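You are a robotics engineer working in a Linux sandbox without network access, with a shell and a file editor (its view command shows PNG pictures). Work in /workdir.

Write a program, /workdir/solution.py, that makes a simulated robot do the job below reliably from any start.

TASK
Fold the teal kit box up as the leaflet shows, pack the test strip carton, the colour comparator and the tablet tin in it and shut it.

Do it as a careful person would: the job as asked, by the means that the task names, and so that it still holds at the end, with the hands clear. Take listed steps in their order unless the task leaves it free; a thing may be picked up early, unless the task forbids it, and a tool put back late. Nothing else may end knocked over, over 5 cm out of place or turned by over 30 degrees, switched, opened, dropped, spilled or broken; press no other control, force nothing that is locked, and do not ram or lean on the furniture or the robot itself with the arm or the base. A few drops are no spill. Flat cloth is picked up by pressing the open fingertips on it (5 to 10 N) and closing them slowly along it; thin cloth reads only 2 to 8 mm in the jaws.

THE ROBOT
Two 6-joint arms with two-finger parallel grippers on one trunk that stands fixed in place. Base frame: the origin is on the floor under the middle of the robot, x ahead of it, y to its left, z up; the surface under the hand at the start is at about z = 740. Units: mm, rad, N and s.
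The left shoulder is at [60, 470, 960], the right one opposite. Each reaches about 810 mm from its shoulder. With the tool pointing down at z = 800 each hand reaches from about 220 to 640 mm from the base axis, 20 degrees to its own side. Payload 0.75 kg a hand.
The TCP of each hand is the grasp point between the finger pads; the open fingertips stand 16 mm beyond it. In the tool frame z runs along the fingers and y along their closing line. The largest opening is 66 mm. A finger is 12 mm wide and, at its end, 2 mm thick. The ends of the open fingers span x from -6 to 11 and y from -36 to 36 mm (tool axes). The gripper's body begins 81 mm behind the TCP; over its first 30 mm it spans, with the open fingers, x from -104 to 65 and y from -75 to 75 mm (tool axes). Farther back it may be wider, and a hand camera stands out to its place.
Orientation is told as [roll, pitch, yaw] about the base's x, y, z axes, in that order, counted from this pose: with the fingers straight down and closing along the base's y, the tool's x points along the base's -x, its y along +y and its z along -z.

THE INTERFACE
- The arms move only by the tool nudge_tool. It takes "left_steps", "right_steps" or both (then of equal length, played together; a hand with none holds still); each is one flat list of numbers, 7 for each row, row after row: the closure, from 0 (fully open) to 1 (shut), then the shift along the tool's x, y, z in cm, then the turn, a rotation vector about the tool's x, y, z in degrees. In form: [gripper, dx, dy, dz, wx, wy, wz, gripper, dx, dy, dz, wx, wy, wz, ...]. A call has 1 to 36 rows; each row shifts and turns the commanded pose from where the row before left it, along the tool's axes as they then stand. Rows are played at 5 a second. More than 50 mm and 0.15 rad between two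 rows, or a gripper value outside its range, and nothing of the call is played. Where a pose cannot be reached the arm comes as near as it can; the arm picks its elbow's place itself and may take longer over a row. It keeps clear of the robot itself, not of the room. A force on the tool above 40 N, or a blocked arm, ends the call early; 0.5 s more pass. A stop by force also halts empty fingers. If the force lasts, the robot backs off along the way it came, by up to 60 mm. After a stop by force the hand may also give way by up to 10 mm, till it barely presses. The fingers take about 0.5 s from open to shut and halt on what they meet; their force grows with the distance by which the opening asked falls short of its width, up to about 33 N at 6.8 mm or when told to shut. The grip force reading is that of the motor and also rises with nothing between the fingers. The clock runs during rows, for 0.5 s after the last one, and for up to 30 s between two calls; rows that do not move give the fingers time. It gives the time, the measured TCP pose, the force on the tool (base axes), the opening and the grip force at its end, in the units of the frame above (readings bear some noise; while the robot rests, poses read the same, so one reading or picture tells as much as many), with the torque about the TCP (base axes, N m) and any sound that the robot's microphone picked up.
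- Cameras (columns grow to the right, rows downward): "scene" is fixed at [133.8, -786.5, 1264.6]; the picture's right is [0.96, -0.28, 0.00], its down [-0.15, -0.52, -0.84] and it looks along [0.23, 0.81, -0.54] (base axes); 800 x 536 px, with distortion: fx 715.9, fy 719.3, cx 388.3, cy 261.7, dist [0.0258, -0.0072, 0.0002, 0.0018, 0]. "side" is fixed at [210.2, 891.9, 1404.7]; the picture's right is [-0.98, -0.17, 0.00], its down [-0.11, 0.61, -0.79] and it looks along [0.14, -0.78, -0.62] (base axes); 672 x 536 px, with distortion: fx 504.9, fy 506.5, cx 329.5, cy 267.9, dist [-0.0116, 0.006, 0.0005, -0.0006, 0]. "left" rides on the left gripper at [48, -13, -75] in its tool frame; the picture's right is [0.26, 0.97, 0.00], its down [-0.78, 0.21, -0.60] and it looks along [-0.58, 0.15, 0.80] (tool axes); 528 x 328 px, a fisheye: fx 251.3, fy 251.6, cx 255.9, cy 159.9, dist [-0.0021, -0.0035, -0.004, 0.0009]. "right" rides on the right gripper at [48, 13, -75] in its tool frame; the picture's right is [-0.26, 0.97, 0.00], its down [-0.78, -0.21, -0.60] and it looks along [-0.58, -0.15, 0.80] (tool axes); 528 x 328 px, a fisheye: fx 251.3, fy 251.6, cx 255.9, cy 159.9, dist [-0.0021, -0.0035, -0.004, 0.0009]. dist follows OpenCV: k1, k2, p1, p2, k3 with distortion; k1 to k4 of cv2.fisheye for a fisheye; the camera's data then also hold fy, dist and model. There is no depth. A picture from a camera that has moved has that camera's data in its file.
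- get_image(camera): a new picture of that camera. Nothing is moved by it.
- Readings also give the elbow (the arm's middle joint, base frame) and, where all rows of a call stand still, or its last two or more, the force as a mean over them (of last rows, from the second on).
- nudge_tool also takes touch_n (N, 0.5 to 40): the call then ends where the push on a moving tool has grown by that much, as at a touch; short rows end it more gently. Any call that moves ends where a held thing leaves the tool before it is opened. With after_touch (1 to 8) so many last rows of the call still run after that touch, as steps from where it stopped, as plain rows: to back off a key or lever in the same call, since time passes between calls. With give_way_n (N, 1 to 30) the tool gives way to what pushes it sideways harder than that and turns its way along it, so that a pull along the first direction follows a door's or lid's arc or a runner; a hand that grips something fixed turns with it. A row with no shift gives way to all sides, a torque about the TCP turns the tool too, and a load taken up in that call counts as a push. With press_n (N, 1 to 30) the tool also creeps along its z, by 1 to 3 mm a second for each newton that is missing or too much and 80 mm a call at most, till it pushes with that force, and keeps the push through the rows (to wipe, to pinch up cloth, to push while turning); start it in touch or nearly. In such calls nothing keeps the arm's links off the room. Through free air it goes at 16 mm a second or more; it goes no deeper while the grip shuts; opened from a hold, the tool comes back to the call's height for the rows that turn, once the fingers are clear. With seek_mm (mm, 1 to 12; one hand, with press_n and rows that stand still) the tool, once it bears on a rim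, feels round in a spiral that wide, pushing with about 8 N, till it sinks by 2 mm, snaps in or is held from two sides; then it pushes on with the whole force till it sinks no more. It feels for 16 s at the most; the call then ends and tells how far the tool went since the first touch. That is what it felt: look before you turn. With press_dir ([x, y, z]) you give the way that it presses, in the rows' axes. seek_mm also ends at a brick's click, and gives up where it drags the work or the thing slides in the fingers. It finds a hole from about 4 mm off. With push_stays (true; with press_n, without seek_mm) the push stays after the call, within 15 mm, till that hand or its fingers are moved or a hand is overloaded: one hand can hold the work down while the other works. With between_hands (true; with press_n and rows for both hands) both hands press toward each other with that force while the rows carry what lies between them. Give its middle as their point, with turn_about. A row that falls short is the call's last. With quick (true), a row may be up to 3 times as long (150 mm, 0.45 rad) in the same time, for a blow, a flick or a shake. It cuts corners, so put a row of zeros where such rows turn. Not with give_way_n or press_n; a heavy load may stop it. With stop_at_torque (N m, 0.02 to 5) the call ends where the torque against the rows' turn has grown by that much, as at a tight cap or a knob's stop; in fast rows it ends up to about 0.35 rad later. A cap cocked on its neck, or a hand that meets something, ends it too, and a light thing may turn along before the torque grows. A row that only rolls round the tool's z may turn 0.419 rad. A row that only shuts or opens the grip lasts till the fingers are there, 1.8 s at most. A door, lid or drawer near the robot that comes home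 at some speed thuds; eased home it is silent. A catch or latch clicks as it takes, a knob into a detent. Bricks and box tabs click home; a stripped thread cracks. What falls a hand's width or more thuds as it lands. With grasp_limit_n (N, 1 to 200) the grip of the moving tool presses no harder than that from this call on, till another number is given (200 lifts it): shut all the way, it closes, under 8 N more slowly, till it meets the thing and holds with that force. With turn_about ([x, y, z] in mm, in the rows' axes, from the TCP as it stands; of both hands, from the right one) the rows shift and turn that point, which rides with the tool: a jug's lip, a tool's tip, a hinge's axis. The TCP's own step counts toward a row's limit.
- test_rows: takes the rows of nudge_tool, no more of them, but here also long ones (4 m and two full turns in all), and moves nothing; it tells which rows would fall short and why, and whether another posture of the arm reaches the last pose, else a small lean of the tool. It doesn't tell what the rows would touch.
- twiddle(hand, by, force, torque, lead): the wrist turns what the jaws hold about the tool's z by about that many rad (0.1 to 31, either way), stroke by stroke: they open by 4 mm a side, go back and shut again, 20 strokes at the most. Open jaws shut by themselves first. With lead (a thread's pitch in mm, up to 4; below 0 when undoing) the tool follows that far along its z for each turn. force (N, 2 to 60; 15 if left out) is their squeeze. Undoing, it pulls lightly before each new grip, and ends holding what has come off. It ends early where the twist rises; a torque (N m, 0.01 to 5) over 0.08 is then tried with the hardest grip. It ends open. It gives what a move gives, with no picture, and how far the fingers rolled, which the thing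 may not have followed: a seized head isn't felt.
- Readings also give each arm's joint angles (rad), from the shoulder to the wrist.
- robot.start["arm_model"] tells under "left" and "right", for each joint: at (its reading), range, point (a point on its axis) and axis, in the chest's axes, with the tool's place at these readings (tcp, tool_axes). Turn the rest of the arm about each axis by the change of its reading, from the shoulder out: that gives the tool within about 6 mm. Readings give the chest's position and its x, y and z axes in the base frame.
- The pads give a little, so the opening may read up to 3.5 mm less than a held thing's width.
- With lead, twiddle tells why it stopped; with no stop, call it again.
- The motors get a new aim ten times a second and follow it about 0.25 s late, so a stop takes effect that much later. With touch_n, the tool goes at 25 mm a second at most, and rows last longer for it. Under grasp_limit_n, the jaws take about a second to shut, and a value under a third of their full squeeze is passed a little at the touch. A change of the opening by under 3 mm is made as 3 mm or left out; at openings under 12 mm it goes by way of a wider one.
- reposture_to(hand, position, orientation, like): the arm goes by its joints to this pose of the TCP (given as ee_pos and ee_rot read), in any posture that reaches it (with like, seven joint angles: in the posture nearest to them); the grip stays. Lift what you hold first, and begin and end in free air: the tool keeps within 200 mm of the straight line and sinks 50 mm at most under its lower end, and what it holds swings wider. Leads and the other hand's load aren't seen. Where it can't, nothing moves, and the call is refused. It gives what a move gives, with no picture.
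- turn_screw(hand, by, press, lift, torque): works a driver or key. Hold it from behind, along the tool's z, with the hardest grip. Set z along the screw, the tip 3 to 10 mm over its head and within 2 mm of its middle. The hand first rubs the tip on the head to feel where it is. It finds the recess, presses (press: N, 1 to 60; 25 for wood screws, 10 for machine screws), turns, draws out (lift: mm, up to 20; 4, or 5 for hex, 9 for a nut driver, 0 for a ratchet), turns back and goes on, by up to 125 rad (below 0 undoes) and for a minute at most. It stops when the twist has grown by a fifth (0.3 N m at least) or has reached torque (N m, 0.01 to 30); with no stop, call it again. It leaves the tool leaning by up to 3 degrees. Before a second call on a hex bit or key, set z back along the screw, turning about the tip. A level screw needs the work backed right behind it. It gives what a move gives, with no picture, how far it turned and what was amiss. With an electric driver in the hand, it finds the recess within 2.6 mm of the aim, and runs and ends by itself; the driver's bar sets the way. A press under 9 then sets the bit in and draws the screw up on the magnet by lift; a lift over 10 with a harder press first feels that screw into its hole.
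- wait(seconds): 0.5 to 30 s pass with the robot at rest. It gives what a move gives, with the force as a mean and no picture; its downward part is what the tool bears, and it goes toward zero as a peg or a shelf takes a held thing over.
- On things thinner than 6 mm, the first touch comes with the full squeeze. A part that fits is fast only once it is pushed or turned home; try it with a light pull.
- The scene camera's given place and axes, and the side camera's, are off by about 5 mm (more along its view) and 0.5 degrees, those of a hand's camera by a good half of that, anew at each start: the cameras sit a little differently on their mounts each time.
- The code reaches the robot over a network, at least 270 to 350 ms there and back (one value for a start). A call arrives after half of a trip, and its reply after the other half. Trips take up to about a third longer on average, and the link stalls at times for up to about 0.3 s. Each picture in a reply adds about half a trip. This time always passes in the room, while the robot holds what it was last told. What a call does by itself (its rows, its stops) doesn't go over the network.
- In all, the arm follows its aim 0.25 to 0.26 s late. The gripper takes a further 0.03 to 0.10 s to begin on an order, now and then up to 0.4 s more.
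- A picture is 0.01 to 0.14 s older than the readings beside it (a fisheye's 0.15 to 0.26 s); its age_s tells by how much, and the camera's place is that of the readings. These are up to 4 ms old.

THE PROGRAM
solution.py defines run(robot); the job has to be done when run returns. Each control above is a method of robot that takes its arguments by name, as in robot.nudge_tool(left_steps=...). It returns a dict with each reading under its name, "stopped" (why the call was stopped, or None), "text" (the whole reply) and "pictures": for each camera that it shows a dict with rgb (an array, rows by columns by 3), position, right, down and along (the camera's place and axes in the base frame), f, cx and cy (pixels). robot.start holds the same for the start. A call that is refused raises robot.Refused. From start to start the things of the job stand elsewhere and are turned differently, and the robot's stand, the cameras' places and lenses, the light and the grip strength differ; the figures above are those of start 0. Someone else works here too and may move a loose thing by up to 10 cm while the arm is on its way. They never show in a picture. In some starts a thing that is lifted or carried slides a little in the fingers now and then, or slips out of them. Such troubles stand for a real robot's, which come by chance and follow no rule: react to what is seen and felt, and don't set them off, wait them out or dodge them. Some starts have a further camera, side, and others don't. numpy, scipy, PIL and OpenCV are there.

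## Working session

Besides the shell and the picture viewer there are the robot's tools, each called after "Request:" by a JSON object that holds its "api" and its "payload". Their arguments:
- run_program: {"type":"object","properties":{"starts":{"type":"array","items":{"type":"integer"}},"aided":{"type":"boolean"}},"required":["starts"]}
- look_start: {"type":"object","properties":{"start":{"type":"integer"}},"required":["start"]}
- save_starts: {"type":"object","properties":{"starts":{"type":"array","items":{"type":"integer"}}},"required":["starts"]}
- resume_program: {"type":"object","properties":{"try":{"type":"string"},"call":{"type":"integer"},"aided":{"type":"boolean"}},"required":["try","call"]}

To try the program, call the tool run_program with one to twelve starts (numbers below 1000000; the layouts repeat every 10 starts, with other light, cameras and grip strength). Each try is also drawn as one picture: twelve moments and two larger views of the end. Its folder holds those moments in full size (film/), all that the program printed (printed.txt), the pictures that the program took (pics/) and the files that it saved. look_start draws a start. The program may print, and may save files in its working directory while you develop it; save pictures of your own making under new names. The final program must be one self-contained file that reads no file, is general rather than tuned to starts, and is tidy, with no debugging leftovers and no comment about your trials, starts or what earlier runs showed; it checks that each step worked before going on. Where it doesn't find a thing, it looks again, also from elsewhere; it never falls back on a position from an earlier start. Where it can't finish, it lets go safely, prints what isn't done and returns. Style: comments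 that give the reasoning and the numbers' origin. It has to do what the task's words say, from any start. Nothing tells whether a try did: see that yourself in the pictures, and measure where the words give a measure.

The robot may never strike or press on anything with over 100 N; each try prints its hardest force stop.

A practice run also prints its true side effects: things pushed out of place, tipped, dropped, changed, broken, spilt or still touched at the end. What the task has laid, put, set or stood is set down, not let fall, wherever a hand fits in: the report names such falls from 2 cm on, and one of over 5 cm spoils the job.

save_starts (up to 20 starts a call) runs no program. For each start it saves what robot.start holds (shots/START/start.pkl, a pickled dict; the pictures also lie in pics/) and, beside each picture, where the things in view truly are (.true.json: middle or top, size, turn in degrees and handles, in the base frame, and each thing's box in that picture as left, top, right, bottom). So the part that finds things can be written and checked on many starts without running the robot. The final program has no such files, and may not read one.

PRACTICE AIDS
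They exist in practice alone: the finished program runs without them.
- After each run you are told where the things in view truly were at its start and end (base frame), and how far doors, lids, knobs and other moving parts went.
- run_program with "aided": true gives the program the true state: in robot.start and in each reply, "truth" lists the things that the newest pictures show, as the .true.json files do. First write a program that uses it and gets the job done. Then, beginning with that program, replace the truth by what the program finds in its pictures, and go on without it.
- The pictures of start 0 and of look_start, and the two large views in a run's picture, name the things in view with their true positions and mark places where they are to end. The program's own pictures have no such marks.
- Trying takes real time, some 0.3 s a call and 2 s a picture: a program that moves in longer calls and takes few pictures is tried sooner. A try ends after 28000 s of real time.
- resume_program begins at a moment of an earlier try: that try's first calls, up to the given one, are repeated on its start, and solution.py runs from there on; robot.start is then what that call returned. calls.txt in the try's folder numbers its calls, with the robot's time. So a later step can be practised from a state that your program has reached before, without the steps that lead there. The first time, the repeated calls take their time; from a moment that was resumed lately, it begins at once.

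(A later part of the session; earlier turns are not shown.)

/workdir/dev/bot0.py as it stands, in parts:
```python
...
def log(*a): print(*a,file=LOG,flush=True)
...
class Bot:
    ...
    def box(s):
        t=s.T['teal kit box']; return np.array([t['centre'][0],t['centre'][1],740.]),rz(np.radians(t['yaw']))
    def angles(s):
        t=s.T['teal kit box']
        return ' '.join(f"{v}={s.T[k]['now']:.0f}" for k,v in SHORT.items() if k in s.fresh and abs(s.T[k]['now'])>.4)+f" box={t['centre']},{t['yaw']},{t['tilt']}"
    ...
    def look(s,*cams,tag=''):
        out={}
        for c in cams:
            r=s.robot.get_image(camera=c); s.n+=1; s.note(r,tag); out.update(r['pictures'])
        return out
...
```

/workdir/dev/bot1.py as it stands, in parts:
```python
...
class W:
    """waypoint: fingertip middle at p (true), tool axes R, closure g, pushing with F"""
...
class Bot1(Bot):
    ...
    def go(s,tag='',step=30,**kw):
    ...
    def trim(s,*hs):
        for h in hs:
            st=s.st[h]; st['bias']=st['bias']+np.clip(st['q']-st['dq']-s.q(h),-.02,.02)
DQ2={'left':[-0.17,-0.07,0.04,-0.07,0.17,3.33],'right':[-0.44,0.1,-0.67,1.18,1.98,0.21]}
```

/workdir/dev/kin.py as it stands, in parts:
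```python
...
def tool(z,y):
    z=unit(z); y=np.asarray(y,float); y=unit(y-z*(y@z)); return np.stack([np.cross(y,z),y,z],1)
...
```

Request:
{"api": "run_program", "payload": {"starts": [2], "aided": true}}

```text
start 2: the program ran to its end; ended at 75 s after 38 calls; force stops 0; side effects: none; picture: runs/010_start2/film.png
truly, at the start (base frame, mm): teal kit box middle [346.0, -6.0, 741.0], turned 5.0 degrees; test strip carton middle [358.0, -247.0, 750.0], turned -178.0 degrees; teal kit box inside top [346.0, -4.0, 743.0], turned 5.0 degrees; colour comparator middle [433.0, 404.0, 751.0], turned 116.0 degrees; tablet tin middle [469.0, -274.0, 750.0], turned 74.0 degrees; teal kit box inner wall middle [360.0, -173.0, 741.0], turned to -0.0 degrees (shut 90.0, open 0.0); teal kit box wall top middle [358.0, -144.0, 741.0], turned to -0.0 degrees (shut 90.0, open 0.0); teal kit box front wall middle [355.0, -114.0, 741.0], turned to -0.0 degrees (shut 90.0, open 0.0); teal kit box back wall middle [337.0, 102.0, 741.0], turned to -0.0 degrees (shut 90.0, open 0.0); teal kit box lid middle [328.0, 204.0, 741.0], turned to 0.0 degrees (shut 90.0, open 0.0); teal kit box left front ear middle [227.0, -124.0, 741.0], turned to -0.0 degrees (shut 90.0, open 0.0); teal kit box right front ear middle [483.0, -103.0, 741.0], turned to -0.0 degrees (shut 90.0, open 0.0); teal kit box left back ear middle [209.0, 90.0, 741.0], turned to 0.0 degrees (shut 90.0, open 0.0); teal kit box right back ear middle [465.0, 112.0, 741.0], turned to 0.0 degrees (shut 90.0, open 0.0); teal kit box left lid wing middle [211.0, 198.0, 741.0], turned to 0.0 degrees (shut 90.0, open 0.0); teal kit box right lid wing middle [445.0, 218.0, 741.0], turned to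 0.0 degrees (shut 90.0, open 0.0)
truly, at the end (base frame, mm): teal kit box middle [317.0, 8.0, 742.0], turned -4.0 degrees; test strip carton middle [358.0, -247.0, 750.0], turned -178.0 degrees; teal kit box inside top [317.0, 9.0, 743.0], turned -4.0 degrees; colour comparator middle [433.0, 404.0, 751.0], turned 116.0 degrees; tablet tin middle [469.0, -274.0, 750.0], turned 74.0 degrees; teal kit box front wall middle [309.0, -100.0, 742.0], turned to 0.0 degrees (shut 90.0, open 0.0); teal kit box wall top middle [307.0, -130.0, 742.0], turned to -0.0 degrees (shut 90.0, open 0.0); teal kit box right front ear middle [437.0, -108.0, 742.0], turned to 0.0 degrees (shut 90.0, open 0.0); teal kit box right side middle [445.0, -1.0, 742.0], turned to 0.7 degrees (shut 90.0, open 0.0); teal kit box left front ear middle [182.0, -91.0, 742.0], turned to 0.2 degrees (shut 90.0, open 0.0); teal kit box left side middle [189.0, 17.0, 742.0], turned to 0.5 degrees (shut 90.0, open 0.0); teal kit box inner wall middle [305.0, -159.0, 742.0], turned to -0.0 degrees (shut 90.0, open 0.0); teal kit box back wall middle [324.0, 116.0, 741.0], turned to -0.0 degrees (shut 90.0, open 0.0); teal kit box right back ear middle [452.0, 106.0, 742.0], turned to 0.2 degrees (shut 90.0, open 0.0); teal kit box left back ear middle [196.0, 124.0, 742.0], turned to 0.3 degrees (shut 90.0, open 0.0); leaflet middle [723.0, -26.0, 873.0], turned -101.0 degrees
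truly, parts that move: teal kit box inner wall turns from 90 (shut) to 0 (open) degrees: -0 at the start, -0 to -0 on the way, -0 at the end; teal kit box wall top turns from 90 (shut) to 0 (open) degrees: -0 at the start, -0 to -0 on the way, -0 at the end; teal kit box front wall turns from 90 (shut) to 0 (open) degrees: -0 at the start, -0 to 0.1 on the way, 0 at the end; teal kit box back wall turns from 90 (shut) to 0 (open) degrees: -0 at the start, -0 to -0 on the way, -0 at the end; teal kit box lid turns from 90 (shut) to 0 (open) degrees: 0 at the start, 0 to 0 on the way, -0 at the end; teal kit box left front ear turns from 90 (shut) to 0 (open) degrees: -0 at the start, -0 to 0.2 on the way, 0.2 at the end; teal kit box right front ear turns from 90 (shut) to 0 (open) degrees: -0 at the start, -0 to -0 on the way, 0 at the end; teal kit box left back ear turns from 90 (shut) to 0 (open) degrees: 0 at the start, 0 to 0.4 on the way, 0.3 at the end
```

```bash
cd /workdir; grep -E "trial|lift|off|^ |^[0-9]+  r:" runs/$(ls runs | tail -1)/log.txt
```

```text
trial 12 0.35 8 30 12
5  r: p=[120.6 -59.4  12.1] e=[-1.7 -0.3  1.2] F=[18.4  7.4  0.6] w=66.0  box=[346.0, -7.0, 741.0],5.0,0
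6 lift r: p=[ 93.2 -44.4  26.5] e=[-25.1  10.7 -10.8] F=[13.1  9.8 -4.6] w=66.0  box=[344.0, -9.0, 741.0],4.0,0
7 off r: p=[148.2 -54.2  73.7] e=[2.2 0.4 1.8] F=[-14.3  -9.8   1. ] w=66.0  box=[344.0, -9.0, 741.0],4.0,0
trial 12 0.35 8 45 15
12  r: p=[120.7 -59.5  12.1] e=[-1.6 -0.5  1.2] F=[16.6  5.8 -0.9] w=66.0  box=[341.0, -4.0, 741.0],3.0,0
13 lift r: p=[ 82.  -45.4  35.4] e=[-28.8  10.9 -12.9] F=[11.4  9.6 -4. ] w=66.0  box=[338.0, -5.0, 741.0],2.0,0
14 off r: p=[148.2 -53.9  72.6] e=[1.4 1.7 0.7] F=[-13.5  -9.3   0.7] w=66.0  box=[338.0, -5.0, 741.0],2.0,0
trial 20 0.35 12 60 15
19  r: p=[122.5 -60.9  16.8] e=[-3.  -1.9  1.5] F=[15.4  1.5 -1.4] w=66.0  box=[333.0, 0.0, 741.0],1.0,0
20 lift r: p=[ 71.3 -48.5  40.5] e=[-32.7   6.8 -20.7] F=[11.1 10.3 -3.7] w=66.0  box=[329.0, -2.0, 741.0],0.0,0
21 off r: p=[152.8 -57.   75.2] e=[ 1.8 -2.5 -1.1] F=[-12.5  -9.5   1.3] w=66.0  box=[329.0, -2.0, 741.0],0.0,0
trial 5 0.2 8 60 15
26  r: p=[118.  -62.    6.7] e=[-1.5 -0.9 -0.1] F=[17.4  8.1 -0.5] w=66.0  box=[328.0, 2.0, 741.0],0.0,0
27 lift r: p=[ 72.2 -49.7  37.4] e=[-26.8   5.5 -15.3] F=[ 9.   8.7 -3. ] w=66.0  box=[324.0, 0.0, 741.0],-2.0,0
28 off r: p=[144.9 -53.1  68.5] e=[-1.1  1.3  0.6] F=[-10.   -9.2   1.2] w=66.0  box=[324.0, 0.0, 741.0],-2.0,0
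trial 12 0.35 8 75 15
33  r: p=[120.5 -58.9  12.2] e=[-0.7  0.1  1.4] F=[16.1  8.   0. ] w=66.0 RS=0 box=[323.0, 4.0, 741.0],-2.0,0
34 lift r: p=[ 70.3 -57.6  45.8] e=[-16.5  -2.2 -16.2] F=[ 9.   7.3 -3.8] w=66.0 LS=0 RS=1 box=[319.0, 2.0, 741.0],-3.0,0
35 off r: p=[147.7 -53.6  70.9] e=[ 1.1  0.8 -0.9] F=[-9.9 -8.7  0.9] w=66.0 LS=0 RS=1 box=[319.0, 2.0, 741.0],-3.0,0
    LS=0 RS=1 box=[317.0, 8.0, 742.0],-4.0,0
```

```bash
cat > /workdir/solution.py <<'E'
import sys; sys.path.insert(0,'/workdir/dev')
from bot1 import *
def run(robot):
    b=Bot1(robot,dq=DQ2); first=True
    for kind,al,be,f,dn in (('s',10,.15,14,6),('s',25,.15,14,10),('e',12,0,5,3),):
        o,B=b.box(); P=lambda x,y,z: o+B@[x,y,z]
        Y=-60
        RL=tool([.25,-.4,-1],[1,.6,0])
        if kind=='s':
            RR=B@ry(np.radians(al))@tool([0,be+.1,-1],[-1,0,0]); H=P(101.5,Y,3.5); d0=B@[1,0,0]; r=53; hold=(-30,Y); name='right side'
        else:
            RR=B@rx(np.radians(al))@tool([0,0,-1],[0,1,0]); H=P(125,-78.3,2.5); d0=B@[0,-1,0]; r=58.7; hold=(70,40); name='right front ear'
        log('trial',kind,al,be,f,dn)
        Z=np.array([0,0,1.])
        b.go(left=W(P(*hold,30),RL,1,joint=first),right=W(H+d0*(r+7)+Z*55,RR,0,y=-33,joint=True))
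        b.go(left=W(P(*hold,18),RL,1),right=W(H+d0*(r+7)+Z*14,RR,0,y=-33),step=10)
        b.trim('left','right')
        b.go(left=[W(P(*hold,6),RL,1),W(P(*hold,6),RL,1,F=[0,0,-25])],right=[W(H+d0*(r+5),RR,0,y=-33),W(H+d0*(r+5),RR,0,y=-33,F=[0,0,-1])],step=5)
        b.look('right')
        first=False
        def at(a,f):
            t=min(3,a/5)*(1 if kind=='s' else .3); a=np.radians(a); d=d0*np.cos(a)+Z*np.sin(a); n=Z*np.cos(a)-d0*np.sin(a)
            return W(H+d*r,RR,0,y=-33,F=(-f*d+t*n)+[0,0,-dn*(a==0)])
        b.go(right=at(0,f),left=W(P(*hold,6),RL,1,F=d0*f*.5-Z*25),step=2,tag='push')
        for a in range(6,90,6):
            b.go(right=at(a,f),step=5,tag='lift%d'%a)
            if a>12 and b.T[name]['now']<2: break
        b.go(right=W(H+d0*75+Z*65,RR,0,y=-33),left=W(P(*hold,6),RL,1,F=-Z*15),step=15,tag='off')
        b.go(left=W(P(*hold,30),RL,1),step=10)
    b.robot.wait(seconds=5);b.n+=1
    b.look('right');log('   ',b.angles())
E
```

```text
(no output)
```

Request:
{"api": "run_program", "payload": {"starts": [2], "aided": true}}

```text
start 2: the program ran to its end; ended at 87 s after 54 calls; force stops 0; side effects: none; picture: runs/011_start2/film.png
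truly, at the start (base frame, mm): teal kit box middle [346.0, -6.0, 741.0], turned 5.0 degrees; test strip carton middle [358.0, -247.0, 750.0], turned -178.0 degrees; teal kit box inside top [346.0, -4.0, 743.0], turned 5.0 degrees; colour comparator middle [433.0, 404.0, 751.0], turned 116.0 degrees; tablet tin middle [469.0, -274.0, 750.0], turned 74.0 degrees; teal kit box inner wall middle [360.0, -173.0, 741.0], turned to -0.0 degrees (shut 90.0, open 0.0); teal kit box wall top middle [358.0, -144.0, 741.0], turned to -0.0 degrees (shut 90.0, open 0.0); teal kit box front wall middle [355.0, -114.0, 741.0], turned to -0.0 degrees (shut 90.0, open 0.0); teal kit box back wall middle [337.0, 102.0, 741.0], turned to -0.0 degrees (shut 90.0, open 0.0); teal kit box lid middle [328.0, 204.0, 741.0], turned to 0.0 degrees (shut 90.0, open 0.0); teal kit box left front ear middle [227.0, -124.0, 741.0], turned to -0.0 degrees (shut 90.0, open 0.0); teal kit box right front ear middle [483.0, -103.0, 741.0], turned to -0.0 degrees (shut 90.0, open 0.0); teal kit box left back ear middle [209.0, 90.0, 741.0], turned to 0.0 degrees (shut 90.0, open 0.0); teal kit box right back ear middle [465.0, 112.0, 741.0], turned to 0.0 degrees (shut 90.0, open 0.0); teal kit box left lid wing middle [211.0, 198.0, 741.0], turned to 0.0 degrees (shut 90.0, open 0.0); teal kit box right lid wing middle [445.0, 218.0, 741.0], turned to 0.0 degrees (shut 90.0, open 0.0)
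truly, at the end (base frame, mm): teal kit box middle [331.0, -5.0, 742.0], turned 2.0 degrees; test strip carton middle [358.0, -247.0, 750.0], turned -178.0 degrees; teal kit box inside top [331.0, -3.0, 743.0], turned 2.0 degrees; colour comparator middle [433.0, 404.0, 751.0], turned 116.0 degrees; tablet tin middle [469.0, -274.0, 750.0], turned 74.0 degrees; teal kit box right side middle [453.0, 0.0, 758.0], turned to 37.7 degrees (shut 90.0, open 0.0); teal kit box back wall middle [327.0, 104.0, 742.0], turned to -0.0 degrees (shut 90.0, open 0.0); teal kit box right back ear middle [449.0, 107.0, 758.0], turned to 0.0 degrees (shut 90.0, open 0.0); teal kit box right front ear middle [457.0, -107.0, 758.0], turned to 0.0 degrees (shut 90.0, open 0.0); teal kit box front wall middle [335.0, -113.0, 742.0], turned to 0.1 degrees (shut 90.0, open 0.0); teal kit box lid middle [323.0, 207.0, 741.0], turned to 0.0 degrees (shut 90.0, open 0.0); teal kit box wall top middle [336.0, -143.0, 742.0], turned to 0.0 degrees (shut 90.0, open 0.0); teal kit box right lid wing middle [440.0, 214.0, 742.0], turned to 0.0 degrees (shut 90.0, open 0.0); teal kit box inner wall middle [337.0, -172.0, 742.0], turned to -0.0 degrees (shut 90.0, open 0.0); teal kit box left side middle [203.0, -9.0, 742.0], turned to 0.1 degrees (shut 90.0, open 0.0); teal kit box left back ear middle [199.0, 98.0, 742.0], turned to 0.1 degrees (shut 90.0, open 0.0)
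truly, parts that move: teal kit box inner wall turns from 90 (shut) to 0 (open) degrees: -0 at the start, -0 to -0 on the way, -0 at the end; teal kit box wall top turns from 90 (shut) to 0 (open) degrees: -0 at the start, -0 to -0 on the way, 0 at the end; teal kit box front wall turns from 90 (shut) to 0 (open) degrees: -0 at the start, -0 to 0.1 on the way, 0.1 at the end; teal kit box back wall turns from 90 (shut) to 0 (open) degrees: -0 at the start, -0 to 0.1 on the way, -0 at the end; teal kit box lid turns from 90 (shut) to 0 (open) degrees: 0 at the start, -0.1 to 0 on the way, 0 at the end; teal kit box left front ear turns from 90 (shut) to 0 (open) degrees: -0 at the start, -0 to -0 on the way, 0 at the end; teal kit box right front ear turns from 90 (shut) to 0 (open) degrees: -0 at the start, -0 to -0 on the way, 0 at the end; teal kit box left back ear turns from 90 (shut) to 0 (open) degrees: 0 at the start, 0 to 0.1 on the way, 0.1 at the end
```

```bash
cd /workdir; grep -E "trial|lift|off|^ |push" runs/$(ls runs | tail -1)/log.txt | sed -E 's/l: p.*r: p/r: p/; s/w=[0-9.]+//'
```

```text
trial s 10 0.15 14 6
5 push r: p=[119.7 -59.3  10. ] e=[-2.4 -0.2  0.8] F=[27.7  9.7  1.4]   box=[346.0, -7.0, 741.0],5.0,0
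6 lift6 r: p=[120.1 -57.5  13.8] e=[-3.8 -1.6 -1. ] F=[16.8  1.3 -4.1]  RS=4 box=[345.0, -8.0, 741.0],4.0,0
7 lift12 r: p=[119.7 -57.8  18.1] e=[-3.3 -1.8 -2.2] F=[24.9  6.9 -4.9]  RS=9 box=[345.0, -8.0, 741.0],4.0,0
8 lift18 r: p=[117.7 -59.   24.1] e=[-3.9 -3.  -1.5] F=[27.   8.9 -1.9]  RS=15 box=[345.0, -8.0, 741.0],4.0,0
9 lift24 r: p=[116.9 -59.2  28.4] e=[-3.8 -4.1 -2.4] F=[26.4  8.6 -2.6]  RS=20 box=[344.0, -9.0, 741.0],4.0,0
10 lift30 r: p=[115.5 -59.4  31.4] e=[-2.7 -4.3 -4.3] F=[14.4  1.5 -2.9]  RS=24 box=[344.0, -9.0, 741.0],4.0,0
11 lift36 r: p=[112.  -59.1  38.2] e=[-3.1 -4.  -2.2] F=[23.4  8.2  0.8]  RS=32 box=[344.0, -9.0, 741.0],4.0,0
12 lift42 r: p=[109.  -59.4  42.5] e=[-2.7 -4.2 -2.2] F=[23.   7.4  2.3]  RS=38 box=[344.0, -9.0, 741.0],4.0,0
13 lift48 r: p=[105.3 -59.1  47. ] e=[-2.4 -3.8 -1.6] F=[20.8  7.3  3.4]  RS=44 box=[344.0, -9.0, 741.0],4.0,0
14 lift54 r: p=[101.7 -59.5  50.3] e=[-1.7 -4.1 -1.8] F=[19.9  6.5  4.8]  RS=49 box=[344.0, -9.0, 741.0],4.0,0
15 lift60 r: p=[ 96.8 -59.6  53.8] e=[-2.  -4.1 -1.3] F=[18.2  6.6  6.5]  RS=56 box=[344.0, -9.0, 741.0],4.0,0
16 lift66 r: p=[ 93.  -59.6  55.9] e=[-0.8 -4.  -1.8] F=[17.1  7.7  7.3]  RS=61 box=[344.0, -9.0, 741.0],4.0,0
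17 lift72 r: p=[ 88.1 -59.5  58.3] e=[-0.6 -3.8 -1.3] F=[16.3  6.3  6.9]  RS=67 box=[344.0, -9.0, 741.0],4.0,0
18 lift78 r: p=[ 83.  -59.4  60.1] e=[-0.3 -3.6 -1. ] F=[13.7  5.6  8.2]  RS=73 box=[344.0, -9.0, 741.0],4.0,0
19 lift84 r: p=[ 79.1 -59.8  61.2] e=[ 1.4 -3.9 -0.8] F=[13.1  8.   9.4]  RS=77 box=[344.0, -9.0, 741.0],4.0,0
  !far right 604
20 off r: p=[152.4 -53.9  85.7] e=[ 5.2  0.7 11.5] F=[-17.3 -11.8   4.9]  RS=38 box=[344.0, -9.0, 741.0],4.0,0
trial s 25 0.15 14 10
  !reach right 605 [ 37.  70.  18.  19.  94. -54.]
  !reach right 606 [ 36.  72.  16.  22.  98. -52.]
  !reach right 606 [ 36.  74.  13.  25. 103. -50.]
  NOTE right hand out of reach, approached as far as the arm can row 3 (row 3: joint 2 at its end (1 is at the shoulder); short by 10.0 mm and 0.087 rad)
  !far right 610
  !far right 613
  !far right 617
  !far right 621
  !far right 625
  !reach right 606 [ 36.  75.  13.  25. 102. -51.]
  !reach right 606 [ 36.  76.  13.  25. 101. -51.]
  !reach right 606 [ 36.  76.  13.  25. 101. -51.]
  !reach right 606 [ 36.  77.  13.  24. 100. -52.]
  !reach right 606 [ 36.  78.  13.  24.  99. -52.]
  NOTE right hand out of reach, approached as far as the arm can row 3 (row 3: joint 2 at its end (1 is at the shoulder); short by 8.0 mm and 0.0 rad)
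  !far right 609
  !far right 613
  !far right 616
  !far right 620
  !far right 623
  !far right 608
  !far right 610
  !far right 612
  !far right 614
  !far right 616
  !far right 618
  !far right 619
  !far right 621
  !far right 623
  !reach right 606 [ 35.  79.  12.  26. 100. -51.]
  !reach right 606 [ 35.  80.  12.  25. 100. -51.]
  !reach right 606 [ 35.  80.  12.  25. 100. -51.]
  !reach right 606 [ 35.  80.  12.  25. 100. -51.]
  !reach right 606 [ 35.  80.  12.  25.  99. -51.]
  !reach right 606 [ 35.  80.  12.  25.  99. -51.]
  !reach right 606 [ 35.  80.  12.  25.  99. -51.]
  !reach right 606 [ 35.  80.  12.  25.  99. -51.]
  !reach right 606 [ 35.  80.  12.  25.  99. -51.]
  !reach right 606 [ 35.  80.  12.  25.  99. -51.]
  !reach right 606 [ 35.  80.  12.  25.  99. -51.]
  !reach right 606 [ 35.  80.  12.  25.  99. -51.]
  !reach right 606 [ 35.  80.  12.  25.  99. -51.]
  !reach right 606 [ 35.  80.  12.  25.  99. -51.]
  !far right 608
  !far right 610
  !far right 612
  !far right 613
  !far right 615
  !far right 617
  !far right 619
  !reach right 606 [ 36.  81.  12.  25. 100. -51.]
  !reach right 606 [ 37.  81.  12.  26. 100. -51.]
  !reach right 606 [ 37.  81.  12.  26. 100. -51.]
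  !reach right 606 [ 38.  81.  12.  26. 100. -51.]
  !reach right 606 [ 38.  82.  13.  26. 101. -51.]
  !reach right 606 [ 39.  82.  13.  26. 101. -51.]
  !reach right 606 [ 39.  82.  13.  26. 101. -51.]
  NOTE right hand out of reach, approached as far as the arm can row 1 (row 1: joint 2 at its end (1 is at the shoulder); short by 7.0 mm and 0.017 rad)
26 push r: p=[131.  -64.6  52.4] e=[18.4  1.5 34.6] F=[-25.9 -16.9   8.1]  RS=38 box=[343.0, -6.0, 741.0],3.0,0
  !far right 609
  !far right 612
  !far right 616
  !far right 619
  !reach right 606 [ 39.  81.  13.  27. 102. -51.]
  !reach right 606 [ 40.  80.  13.  27. 102. -51.]
  !reach right 606 [ 40.  80.  12.  28. 102. -51.]
  !reach right 606 [ 40.  79.  12.  28. 102. -50.]
27 lift6 r: p=[125.3 -63.9  58.3] e=[12.8  2.1 35.2] F=[17.8 10.2 -3.5]  RS=38 box=[343.0, -6.0, 741.0],3.0,0
  !far right 610
  !far right 614
  !far right 618
  !reach right 606 [ 40.  79.  12.  28. 103. -50.]
  !reach right 606 [ 40.  79.  12.  28. 103. -50.]
  !reach right 606 [ 40.  79.  12.  28. 103. -50.]
28 lift12 r: p=[123.2 -63.7  65.7] e=[10.8  1.9 37.2] F=[-4.9 -2.2 -2.4]  RS=38 box=[343.0, -6.0, 741.0],3.0,0
  !far right 610
  !far right 613
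  !far right 617
  !reach right 606 [ 40.  79.  12.  28. 103. -50.]
  !reach right 606 [ 40.  78.  12.  28. 103. -50.]
  !reach right 606 [ 40.  78.  12.  28. 103. -50.]
29 lift18 r: p=[123.2 -63.5  67.1] e=[11.3  1.4 33.3] F=[16.8 10.1 -4.3]  RS=38 box=[343.0, -6.0, 741.0],3.0,0
  !far right 609
  !far right 612
  !far right 615
  !reach right 606 [ 40.  78.  12.  28. 103. -50.]
  !reach right 606 [ 40.  78.  12.  28. 103. -50.]
  !reach right 606 [ 40.  78.  12.  28. 103. -50.]
30 lift24 r: p=[122.3 -63.7  70. ] e=[11.   0.3 31.1] F=[18.7 11.1 -3. ]  RS=38 box=[343.0, -6.0, 741.0],3.0,0
  !far right 610
  !far right 613
  !reach right 606 [ 40.  78.  12.  28. 104. -49.]
  !reach right 606 [ 40.  78.  12.  28. 104. -49.]
31 lift30 r: p=[121.  -65.   71.7] e=[10.6 -2.  28. ] F=[ 9.6  5.9 -3.3]  RS=38 box=[343.0, -6.0, 741.0],3.0,0
  !far right 608
  !far right 611
  !reach right 606 [ 40.  77.  12.  28. 104. -49.]
  !reach right 606 [ 40.  77.  12.  28. 104. -49.]
32 lift36 r: p=[119.4 -65.6  73.3] e=[10.  -3.9 24.8] F=[-0.9 -0.8 -3.6]  RS=38 box=[343.0, -6.0, 741.0],3.0,0
  !far right 607
  !far right 608
  !reach right 606 [ 40.  77.  13.  28. 104. -49.]
  !reach right 606 [ 40.  77.  13.  27. 104. -49.]
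33 lift42 r: p=[121.5 -65.2  77.5] e=[13.3 -5.  24.6] F=[17.8 10.7 -3. ]  RS=38 box=[343.0, -6.0, 741.0],3.0,0
  !far right 605
  !reach right 604 [ 40.  74.  20.  26. 101. -50.]
34 lift48 r: p=[120.5 -68.5  73.2] e=[14.4 -9.5 16.4] F=[17.4 10.7 -2.6]  RS=38 box=[343.0, -6.0, 741.0],3.0,0
  !reach right 602 [ 40.  71.  24.  26.  99. -51.]
35 lift54 r: p=[118.2 -71.4  73.8] e=[ 16.4 -12.5  13.5] F=[18.3 10.6 -3.3]  RS=38 box=[343.0, -6.0, 741.0],3.0,0
36 lift60 r: p=[115.7 -73.8  75.3] e=[ 18.5 -14.9  11.9] F=[13.9  8.7 -3.2]  RS=38 box=[343.0, -6.0, 741.0],3.0,0
37 lift66 r: p=[112.5 -76.6  76. ] e=[ 20.3 -17.7  10.1] F=[16.   9.6 -2.4]  RS=38 box=[343.0, -6.0, 741.0],3.0,0
38 lift72 r: p=[109.8 -78.2  76.4] e=[ 22.8 -19.3   8.6] F=[16.2 10.2 -2.8]  RS=38 box=[343.0, -6.0, 741.0],3.0,0
39 lift78 r: p=[107.1 -80.9  76.9] e=[ 25.5 -21.9   7.6] F=[15.2 10.9 -3.1]  RS=38 box=[343.0, -6.0, 741.0],3.0,0
40 lift84 r: p=[105.1 -82.9  76.5] e=[ 28.9 -24.    6.4] F=[13.8  9.3 -2.8]  RS=38 box=[343.0, -6.0, 741.0],3.0,0
  !far right 604
  !far right 616
  !far right 628
  !far right 640
  !reach right 604 [ 37.  72.  21.  26. 100. -49.]
  !reach right 606 [ 36.  75.  12.  26. 105. -48.]
  !reach right 606 [ 35.  74.  12.  26. 105. -49.]
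  !reach right 606 [ 34.  73.  12.  26. 105. -50.]
41 off r: p=[ 155.6 -102.7  122.2] e=[ 38.5 -25.9  42.5] F=[16.7  9.7 -0.2]  RS=38 box=[343.0, -6.0, 741.0],3.0,0
trial e 12 0 5 3
  !reach right 605 [ 35.  71.  18.  25. 101. -43.]
47 push r: p=[ 155.8 -103.7   42.3] e=[32.7 -1.1 33. ] F=[-8.4 -7.2  2.1]  RS=38 box=[333.0, -9.0, 741.0],2.0,0
48 lift6 r: p=[ 156.7 -101.    52. ] e=[33.6  1.4 36.5] F=[ 6.   2.5 -4.2]  RS=38 box=[333.0, -9.0, 741.0],2.0,0
49 lift12 r: p=[ 156.1 -100.5   58.1] e=[33.   0.9 36.5] F=[ 5.5  3.1 -5.2]  RS=38 box=[333.0, -9.0, 741.0],2.0,0
50 lift18 r: p=[154.3 -98.8  62.9] e=[31.2  1.  35.4] F=[ 6.   3.7 -4.5]  RS=38 box=[333.0, -9.0, 741.0],2.0,0
51 off r: p=[ 147.2 -134.1  103.1] e=[ 24.1 -15.1  28.8] F=[ 8.3  6.6 -2.2]  RS=38 box=[333.0, -9.0, 741.0],2.0,0
    RS=38 box=[331.0, -5.0, 742.0],2.0,0
```

```bash
cd /workdir; ls; ls dev runs; cat dev/kin.py; cat dev/bot0.py; cat dev/bot1.py
```

```text
cal.py
cal2.py
dev
pics
runs
sh.py
shots
solution.py
start0
util.py
v
dev:
__pycache__
bot0.py
bot1.py
kin.py
vis.py

runs:
002_start0
003_start2
004_start0
005_start0
006_start0
007_start2
008_start2
009_start2
010_start2
011_start2
import numpy as np, cv2
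from scipy.spatial.transform import Rotation
SIDE = {'left': 1, 'right': -1}
def rot(v): return cv2.Rodrigues(np.asarray(v, float))[0]
def rotvec(R): return Rotation.from_matrix(R).as_rotvec()
def rx(a): return rot([a,0,0])
def ry(a): return rot([0,a,0])
def rz(a): return rot([0,0,a])
def unit(v): v=np.asarray(v,float); return v/np.linalg.norm(v)
DOWN = np.diag([-1., 1., -1.])
def rpy2R(r): return Rotation.from_euler('xyz', r).as_matrix() @ DOWN
def R2rpy(R): return Rotation.from_matrix(R @ DOWN).as_euler('xyz')
UP,OFF,FORE,HAND=305.94,0.19740,300.,200.
QLO=np.array([-3.054,-1.815,0.035,-3.054,-1.8326,-3.054]); QHI=np.array([3.054,1.2217,3.1067,3.054,2.199,3.054])
def fk(side,q,full=False):
    s=SIDE[side]; sh=np.array([60,470.*s,960]); A=rz(-s*q[0])
    el=sh+A@ry(q[1]+OFF)@[0,0,UP]; F=A@ry(q[1]+q[2]); wr=el+F@[0,0,FORE]
    R=F@rz(-s*q[3])@ry(q[4])@rz(-s*q[5])
    p=wr+R[:,2]*HAND
    return (p,R,el,wr) if full else (p,R)
def ik(side,p,R,near=None):
    s=SIDE[side]; w=np.asarray(p)-R[:,2]*HAND-[60,470.*s,960]
    az=np.arctan2(w[1],w[0]); r=np.hypot(w[0],w[1]); d=np.linalg.norm(w)
    dd=min(d,UP+FORE-1e-3); a=np.arctan2(r,w[2])
    u=a-np.arccos((UP*UP+dd*dd-FORE*FORE)/(2*UP*dd)); f=a+np.arccos((FORE*FORE+dd*dd-UP*UP)/(2*FORE*dd))
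    M=(rz(az)@ry(f)).T@R
    b=np.arccos(np.clip(M[2,2],-1,1)); a1=np.arctan2(M[1,2],M[0,2]); a2=np.arctan2(M[2,1],-M[2,0])
    wrap=lambda x:(x+np.pi)%(2*np.pi)-np.pi
    c=[np.array([-s*az,u-OFF,f-u+OFF,wrap(-s*(a1+k*np.pi)),b*(1-2*k),wrap(-s*(a2+k*np.pi))]) for k in (0,1)]
    if near is None: return c[0],d
    return min(c,key=lambda q:np.abs(q-near).sum()),d
def tool(z,y):
    z=unit(z); y=np.asarray(y,float); y=unit(y-z*(y@z)); return np.stack([np.cross(y,z),y,z],1)
def jac(side,q):
    """6x6: TCP shift (mm) and turn (rad) per joint rad"""
    p,R=fk(side,q); J=np.zeros((6,6))
    for i in range(6):
        d=np.array(q,float); d[i]+=1e-4; p2,R2=fk(side,d); S=R2@R.T
        J[:,i]=np.r_[p2-p,S[2,1],S[0,2],S[1,0]]/1e-4
    return J
import pickle, os, sys
sys.path.insert(0,'/workdir/dev'); sys.path.insert(0,'/workdir')
from kin import *
np.set_printoptions(precision=1,suppress=True,linewidth=200)
LOG=open('log.txt','w')
def log(*a): print(*a,file=LOG,flush=True)
SHORT={'left side':'LS','right side':'RS','left front ear':'LFE','right front ear':'RFE','left back ear':'LBE','right back ear':'RBE','front wall':'FW','wall top':'WT','inner wall':'IW','back wall':'BW','lid':'LID','left lid wing':'LW','right lid wing':'RW','lid flap':'FL'}
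class Bot:
    def __init__(s,robot,resume=None):
        s.robot=robot; s.r=robot.start; s.n=0; s.rec=[]; s.T={}
        s.cmd={h:(np.array(s.r[h+'_ee_pos']),rpy2R(s.r[h+'_ee_rot']),0.) for h in SIDE}
        if resume:
            run,n=resume
            e=[e for e in pickle.load(open(f'/workdir/runs/{run}/rec.pkl','rb')) if e['n']==n][-1]
            s.cmd=e['cmd']; s.n=n; s.T=e['T']
        s.note(s.r)
    def note(s,r,tag=''):
        if 'time_s' in r: s.r=r
        for t in r.get('truth',[]): s.T[t['name'].replace('teal kit box ','')]=t
        s.fresh=[t['name'].replace('teal kit box ','') for t in r.get('truth',[])]
        s.rec.append(dict(n=s.n,tag=tag,cmd=dict(s.cmd),T=dict(s.T),r={k:v for k,v in s.r.items() if k not in('pictures','text','truth')},pics=r.get('pictures')))
        pickle.dump(s.rec,open('rec.pkl','wb'))
    def box(s):
        t=s.T['teal kit box']; return np.array([t['centre'][0],t['centre'][1],740.]),rz(np.radians(t['yaw']))
    def angles(s):
        t=s.T['teal kit box']
        return ' '.join(f"{v}={s.T[k]['now']:.0f}" for k,v in SHORT.items() if k in s.fresh and abs(s.T[k]['now'])>.4)+f" box={t['centre']},{t['yaw']},{t['tilt']}"
    def pose(s,h): return np.array(s.r[h+'_ee_pos']),rpy2R(s.r[h+'_ee_rot'])
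    def look(s,*cams,tag=''):
        out={}
        for c in cams:
            r=s.robot.get_image(camera=c); s.n+=1; s.note(r,tag); out.update(r['pictures'])
        return out
    def move(s,tag='',step=40,**kw):
        """left=/right=: list of (p,R,grip) waypoints"""
        paths={h:kw.pop(h) for h in SIDE if h in kw}
        m=max(len(p) for p in paths.values()); seq={h:[] for h in paths}; cur={h:s.cmd[h] for h in paths}
        for i in range(m):
            tg={h:p[min(i,len(p)-1)] for h,p in paths.items()}
            n=int(max(1,*[np.ceil(max(np.linalg.norm(tg[h][0]-cur[h][0])/step,np.linalg.norm(rotvec(cur[h][1].T@tg[h][1]))/.14)) for h in paths]))
            for h in paths:
                p0,R0,g0=cur[h]; w=rotvec(R0.T@tg[h][1])
                seq[h]+=[(p0+(np.array(tg[h][0])-p0)*k/n,R0@rot(w*k/n),g0+(tg[h][2]-g0)*k/n) for k in range(1,n+1)]
                cur[h]=seq[h][-1]
        N=len(next(iter(seq.values())))
        for a in range(0,N,36):
            args={}
            for h in paths:
                rows=[]
                for p,R,g in seq[h][a:a+36]:
                    q,d=ik(h,p,R)
                    if d>604 or abs(q[4])<.15 or (q<QLO).any() or (q>QHI).any(): log('  !reach',h,round(d),np.round(q*57.3))
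                    p0,R0,_=s.cmd[h]
                    rows+=[float(np.clip(g,0,1)),*(R0.T@(p-p0)/10).tolist(),*np.degrees(rotvec(R0.T@R)).tolist()]
                    s.cmd[h]=(p,R,g)
                args[h+'_steps']=rows
            r=s.robot.nudge_tool(**args,**kw); s.n+=1; s.note(r,tag)
            if r['stopped']: log('  STOP',r['stopped'])
            for k in r:
                if not (k.startswith(('left_','right_','chest')) or 'joints allow' in k or k in ('stopped','text','time_s','truth','pictures')): log('  NOTE',k,r[k])
        log(s.n,tag,*[f"{h[0]}: p={s.pose(h)[0]} e={s.pose(h)[0]-s.cmd[h][0]} F={np.array(s.r[h+'_contact_force'])} w={s.r[h+'_grip_width']}" for h in paths],s.angles())
        return s.r

def tipp(tip,R,y=0.):
    """TCP that puts the fingertip point (y across) at tip"""
    return np.asarray(tip,float)-R@[0,y,16.]
from bot0 import *
import bot0
from vis import *
K=np.array([85.,260,225,36,56,20]); BAND=np.array([3,11,10,4,3,4])*1e-3
TIP=16.
class W:
    """waypoint: fingertip middle at p (true), tool axes R, closure g, pushing with F"""
    def __init__(s,p,R,g,F=(0,0,0),y=0.,joint=False,step=None):
        s.p=np.asarray(p,float)-R@[0,y,0]; s.R=R; s.g=g; s.F=np.asarray(F,float); s.joint=joint; s.step=step
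class Bot1(Bot):
    def __init__(s,robot,resume=None,dq=None):
        s.st=None
        Bot.__init__(s,robot,resume)
        if resume:
            run,n=resume
            s.st=[e for e in pickle.load(open(f'/workdir/runs/{run}/rec.pkl','rb')) if e['n']==n][-1]['st']
        else:
            s.st={}
            for h in SIDE:
                d=np.radians(dq[h]) if dq else np.zeros(6); q=s.q(h)
                s.st[h]=dict(dq=d,q=q+d,s=np.zeros(6),F=np.zeros(3),bias=np.zeros(6),g=0.)
        s.note(s.r)
    def note(s,r,tag=''):
        Bot.note(s,r,tag); s.rec[-1]['st']=pickle.loads(pickle.dumps(s.st)); pickle.dump(s.rec,open('rec.pkl','wb'))
    def q(s,h): return ik(h,*s.pose(h),np.delete(s.r[h+'_joint angles'],2))[0]
    def tip(s,h):
        p,R=fk(h,s.q(h)+s.st[h]['dq']); return p+R[:,2]*TIP,R
    def go(s,tag='',step=30,**kw):
        paths={h:kw.pop(h) for h in SIDE if h in kw}; paths={h:p if isinstance(p,list) else [p] for h,p in paths.items()}
        out={h:[] for h in paths}
        for i in range(max(len(p) for p in paths.values())):
            seg={}; n=1
            for h,path in paths.items():
                w=path[min(i,len(path)-1)]; st=s.st[h]; p0,R0=fk(h,st['q']); p0=p0+R0[:,2]*TIP
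                q1,d=ik(h,w.p-w.R[:,2]*TIP,w.R,st['q']); wv=rotvec(R0.T@w.R); seg[h]=(w,p0,R0,wv,q1); sp=w.step or step
                n=max(n,np.linalg.norm(w.p-p0)/sp,np.linalg.norm(wv)/min(.12,sp/150),np.linalg.norm(w.F-st['F'])/3,np.abs(q1-st['q']).max()/.15 if w.joint else 0)
            n=int(np.ceil(n))
            for h,(w,p0,R0,wv,q1) in seg.items():
                st=s.st[h]; q0,F0,g0=st['q'],st['F'],st['g']
                for k in range(1,n+1):
                    u=k/n
                    if w.joint: q=q0+(q1-q0)*u
                    else:
                        R=R0@rot(wv*u); q,d=ik(h,p0+(w.p-p0)*u-R[:,2]*TIP,R,st['q'])
                        if d>604: log('  !far',h,round(d))
                    st['s']=np.clip(st['s']+(q-st['q'])/.002,-1,1); st['q']=q; st['F']=F0+(w.F-F0)*u; st['g']=g0+(w.g-g0)*u
                    J=jac(h,q); R=fk(h,q)[1]
                    tau=J.T@np.r_[st['F']/1000,np.cross(R[:,2]*TIP/1000,st['F'])]
                    out[h].append((*fk(h,q-st['dq']+BAND*st['s']+st['bias']+tau/K),st['g']))
        ll=bot0.log; bot0.log=lambda *a:ll(*a) if isinstance(a[0],str) else None
        s.move(tag,step=48,**out,**kw); bot0.log=ll
        o,B=s.box(); txt=[]
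        for h in paths:
            p,R=s.tip(h); pd,Rd=fk(h,s.st[h]['q']); pd=pd+Rd[:,2]*TIP
            txt.append(f"{h[0]}: p={B.T@(p-o)} e={B.T@(p-pd)} F={B.T@np.array(s.r[h+'_contact_force'])} w={s.r[h+'_grip_width']}")
        log(s.n,tag,*txt,s.angles())
        return s.r
    def trim(s,*hs):
        for h in hs:
            st=s.st[h]; st['bias']=st['bias']+np.clip(st['q']-st['dq']-s.q(h),-.02,.02)
DQ2={'left':[-0.17,-0.07,0.04,-0.07,0.17,3.33],'right':[-0.44,0.1,-0.67,1.18,1.98,0.21]}
```

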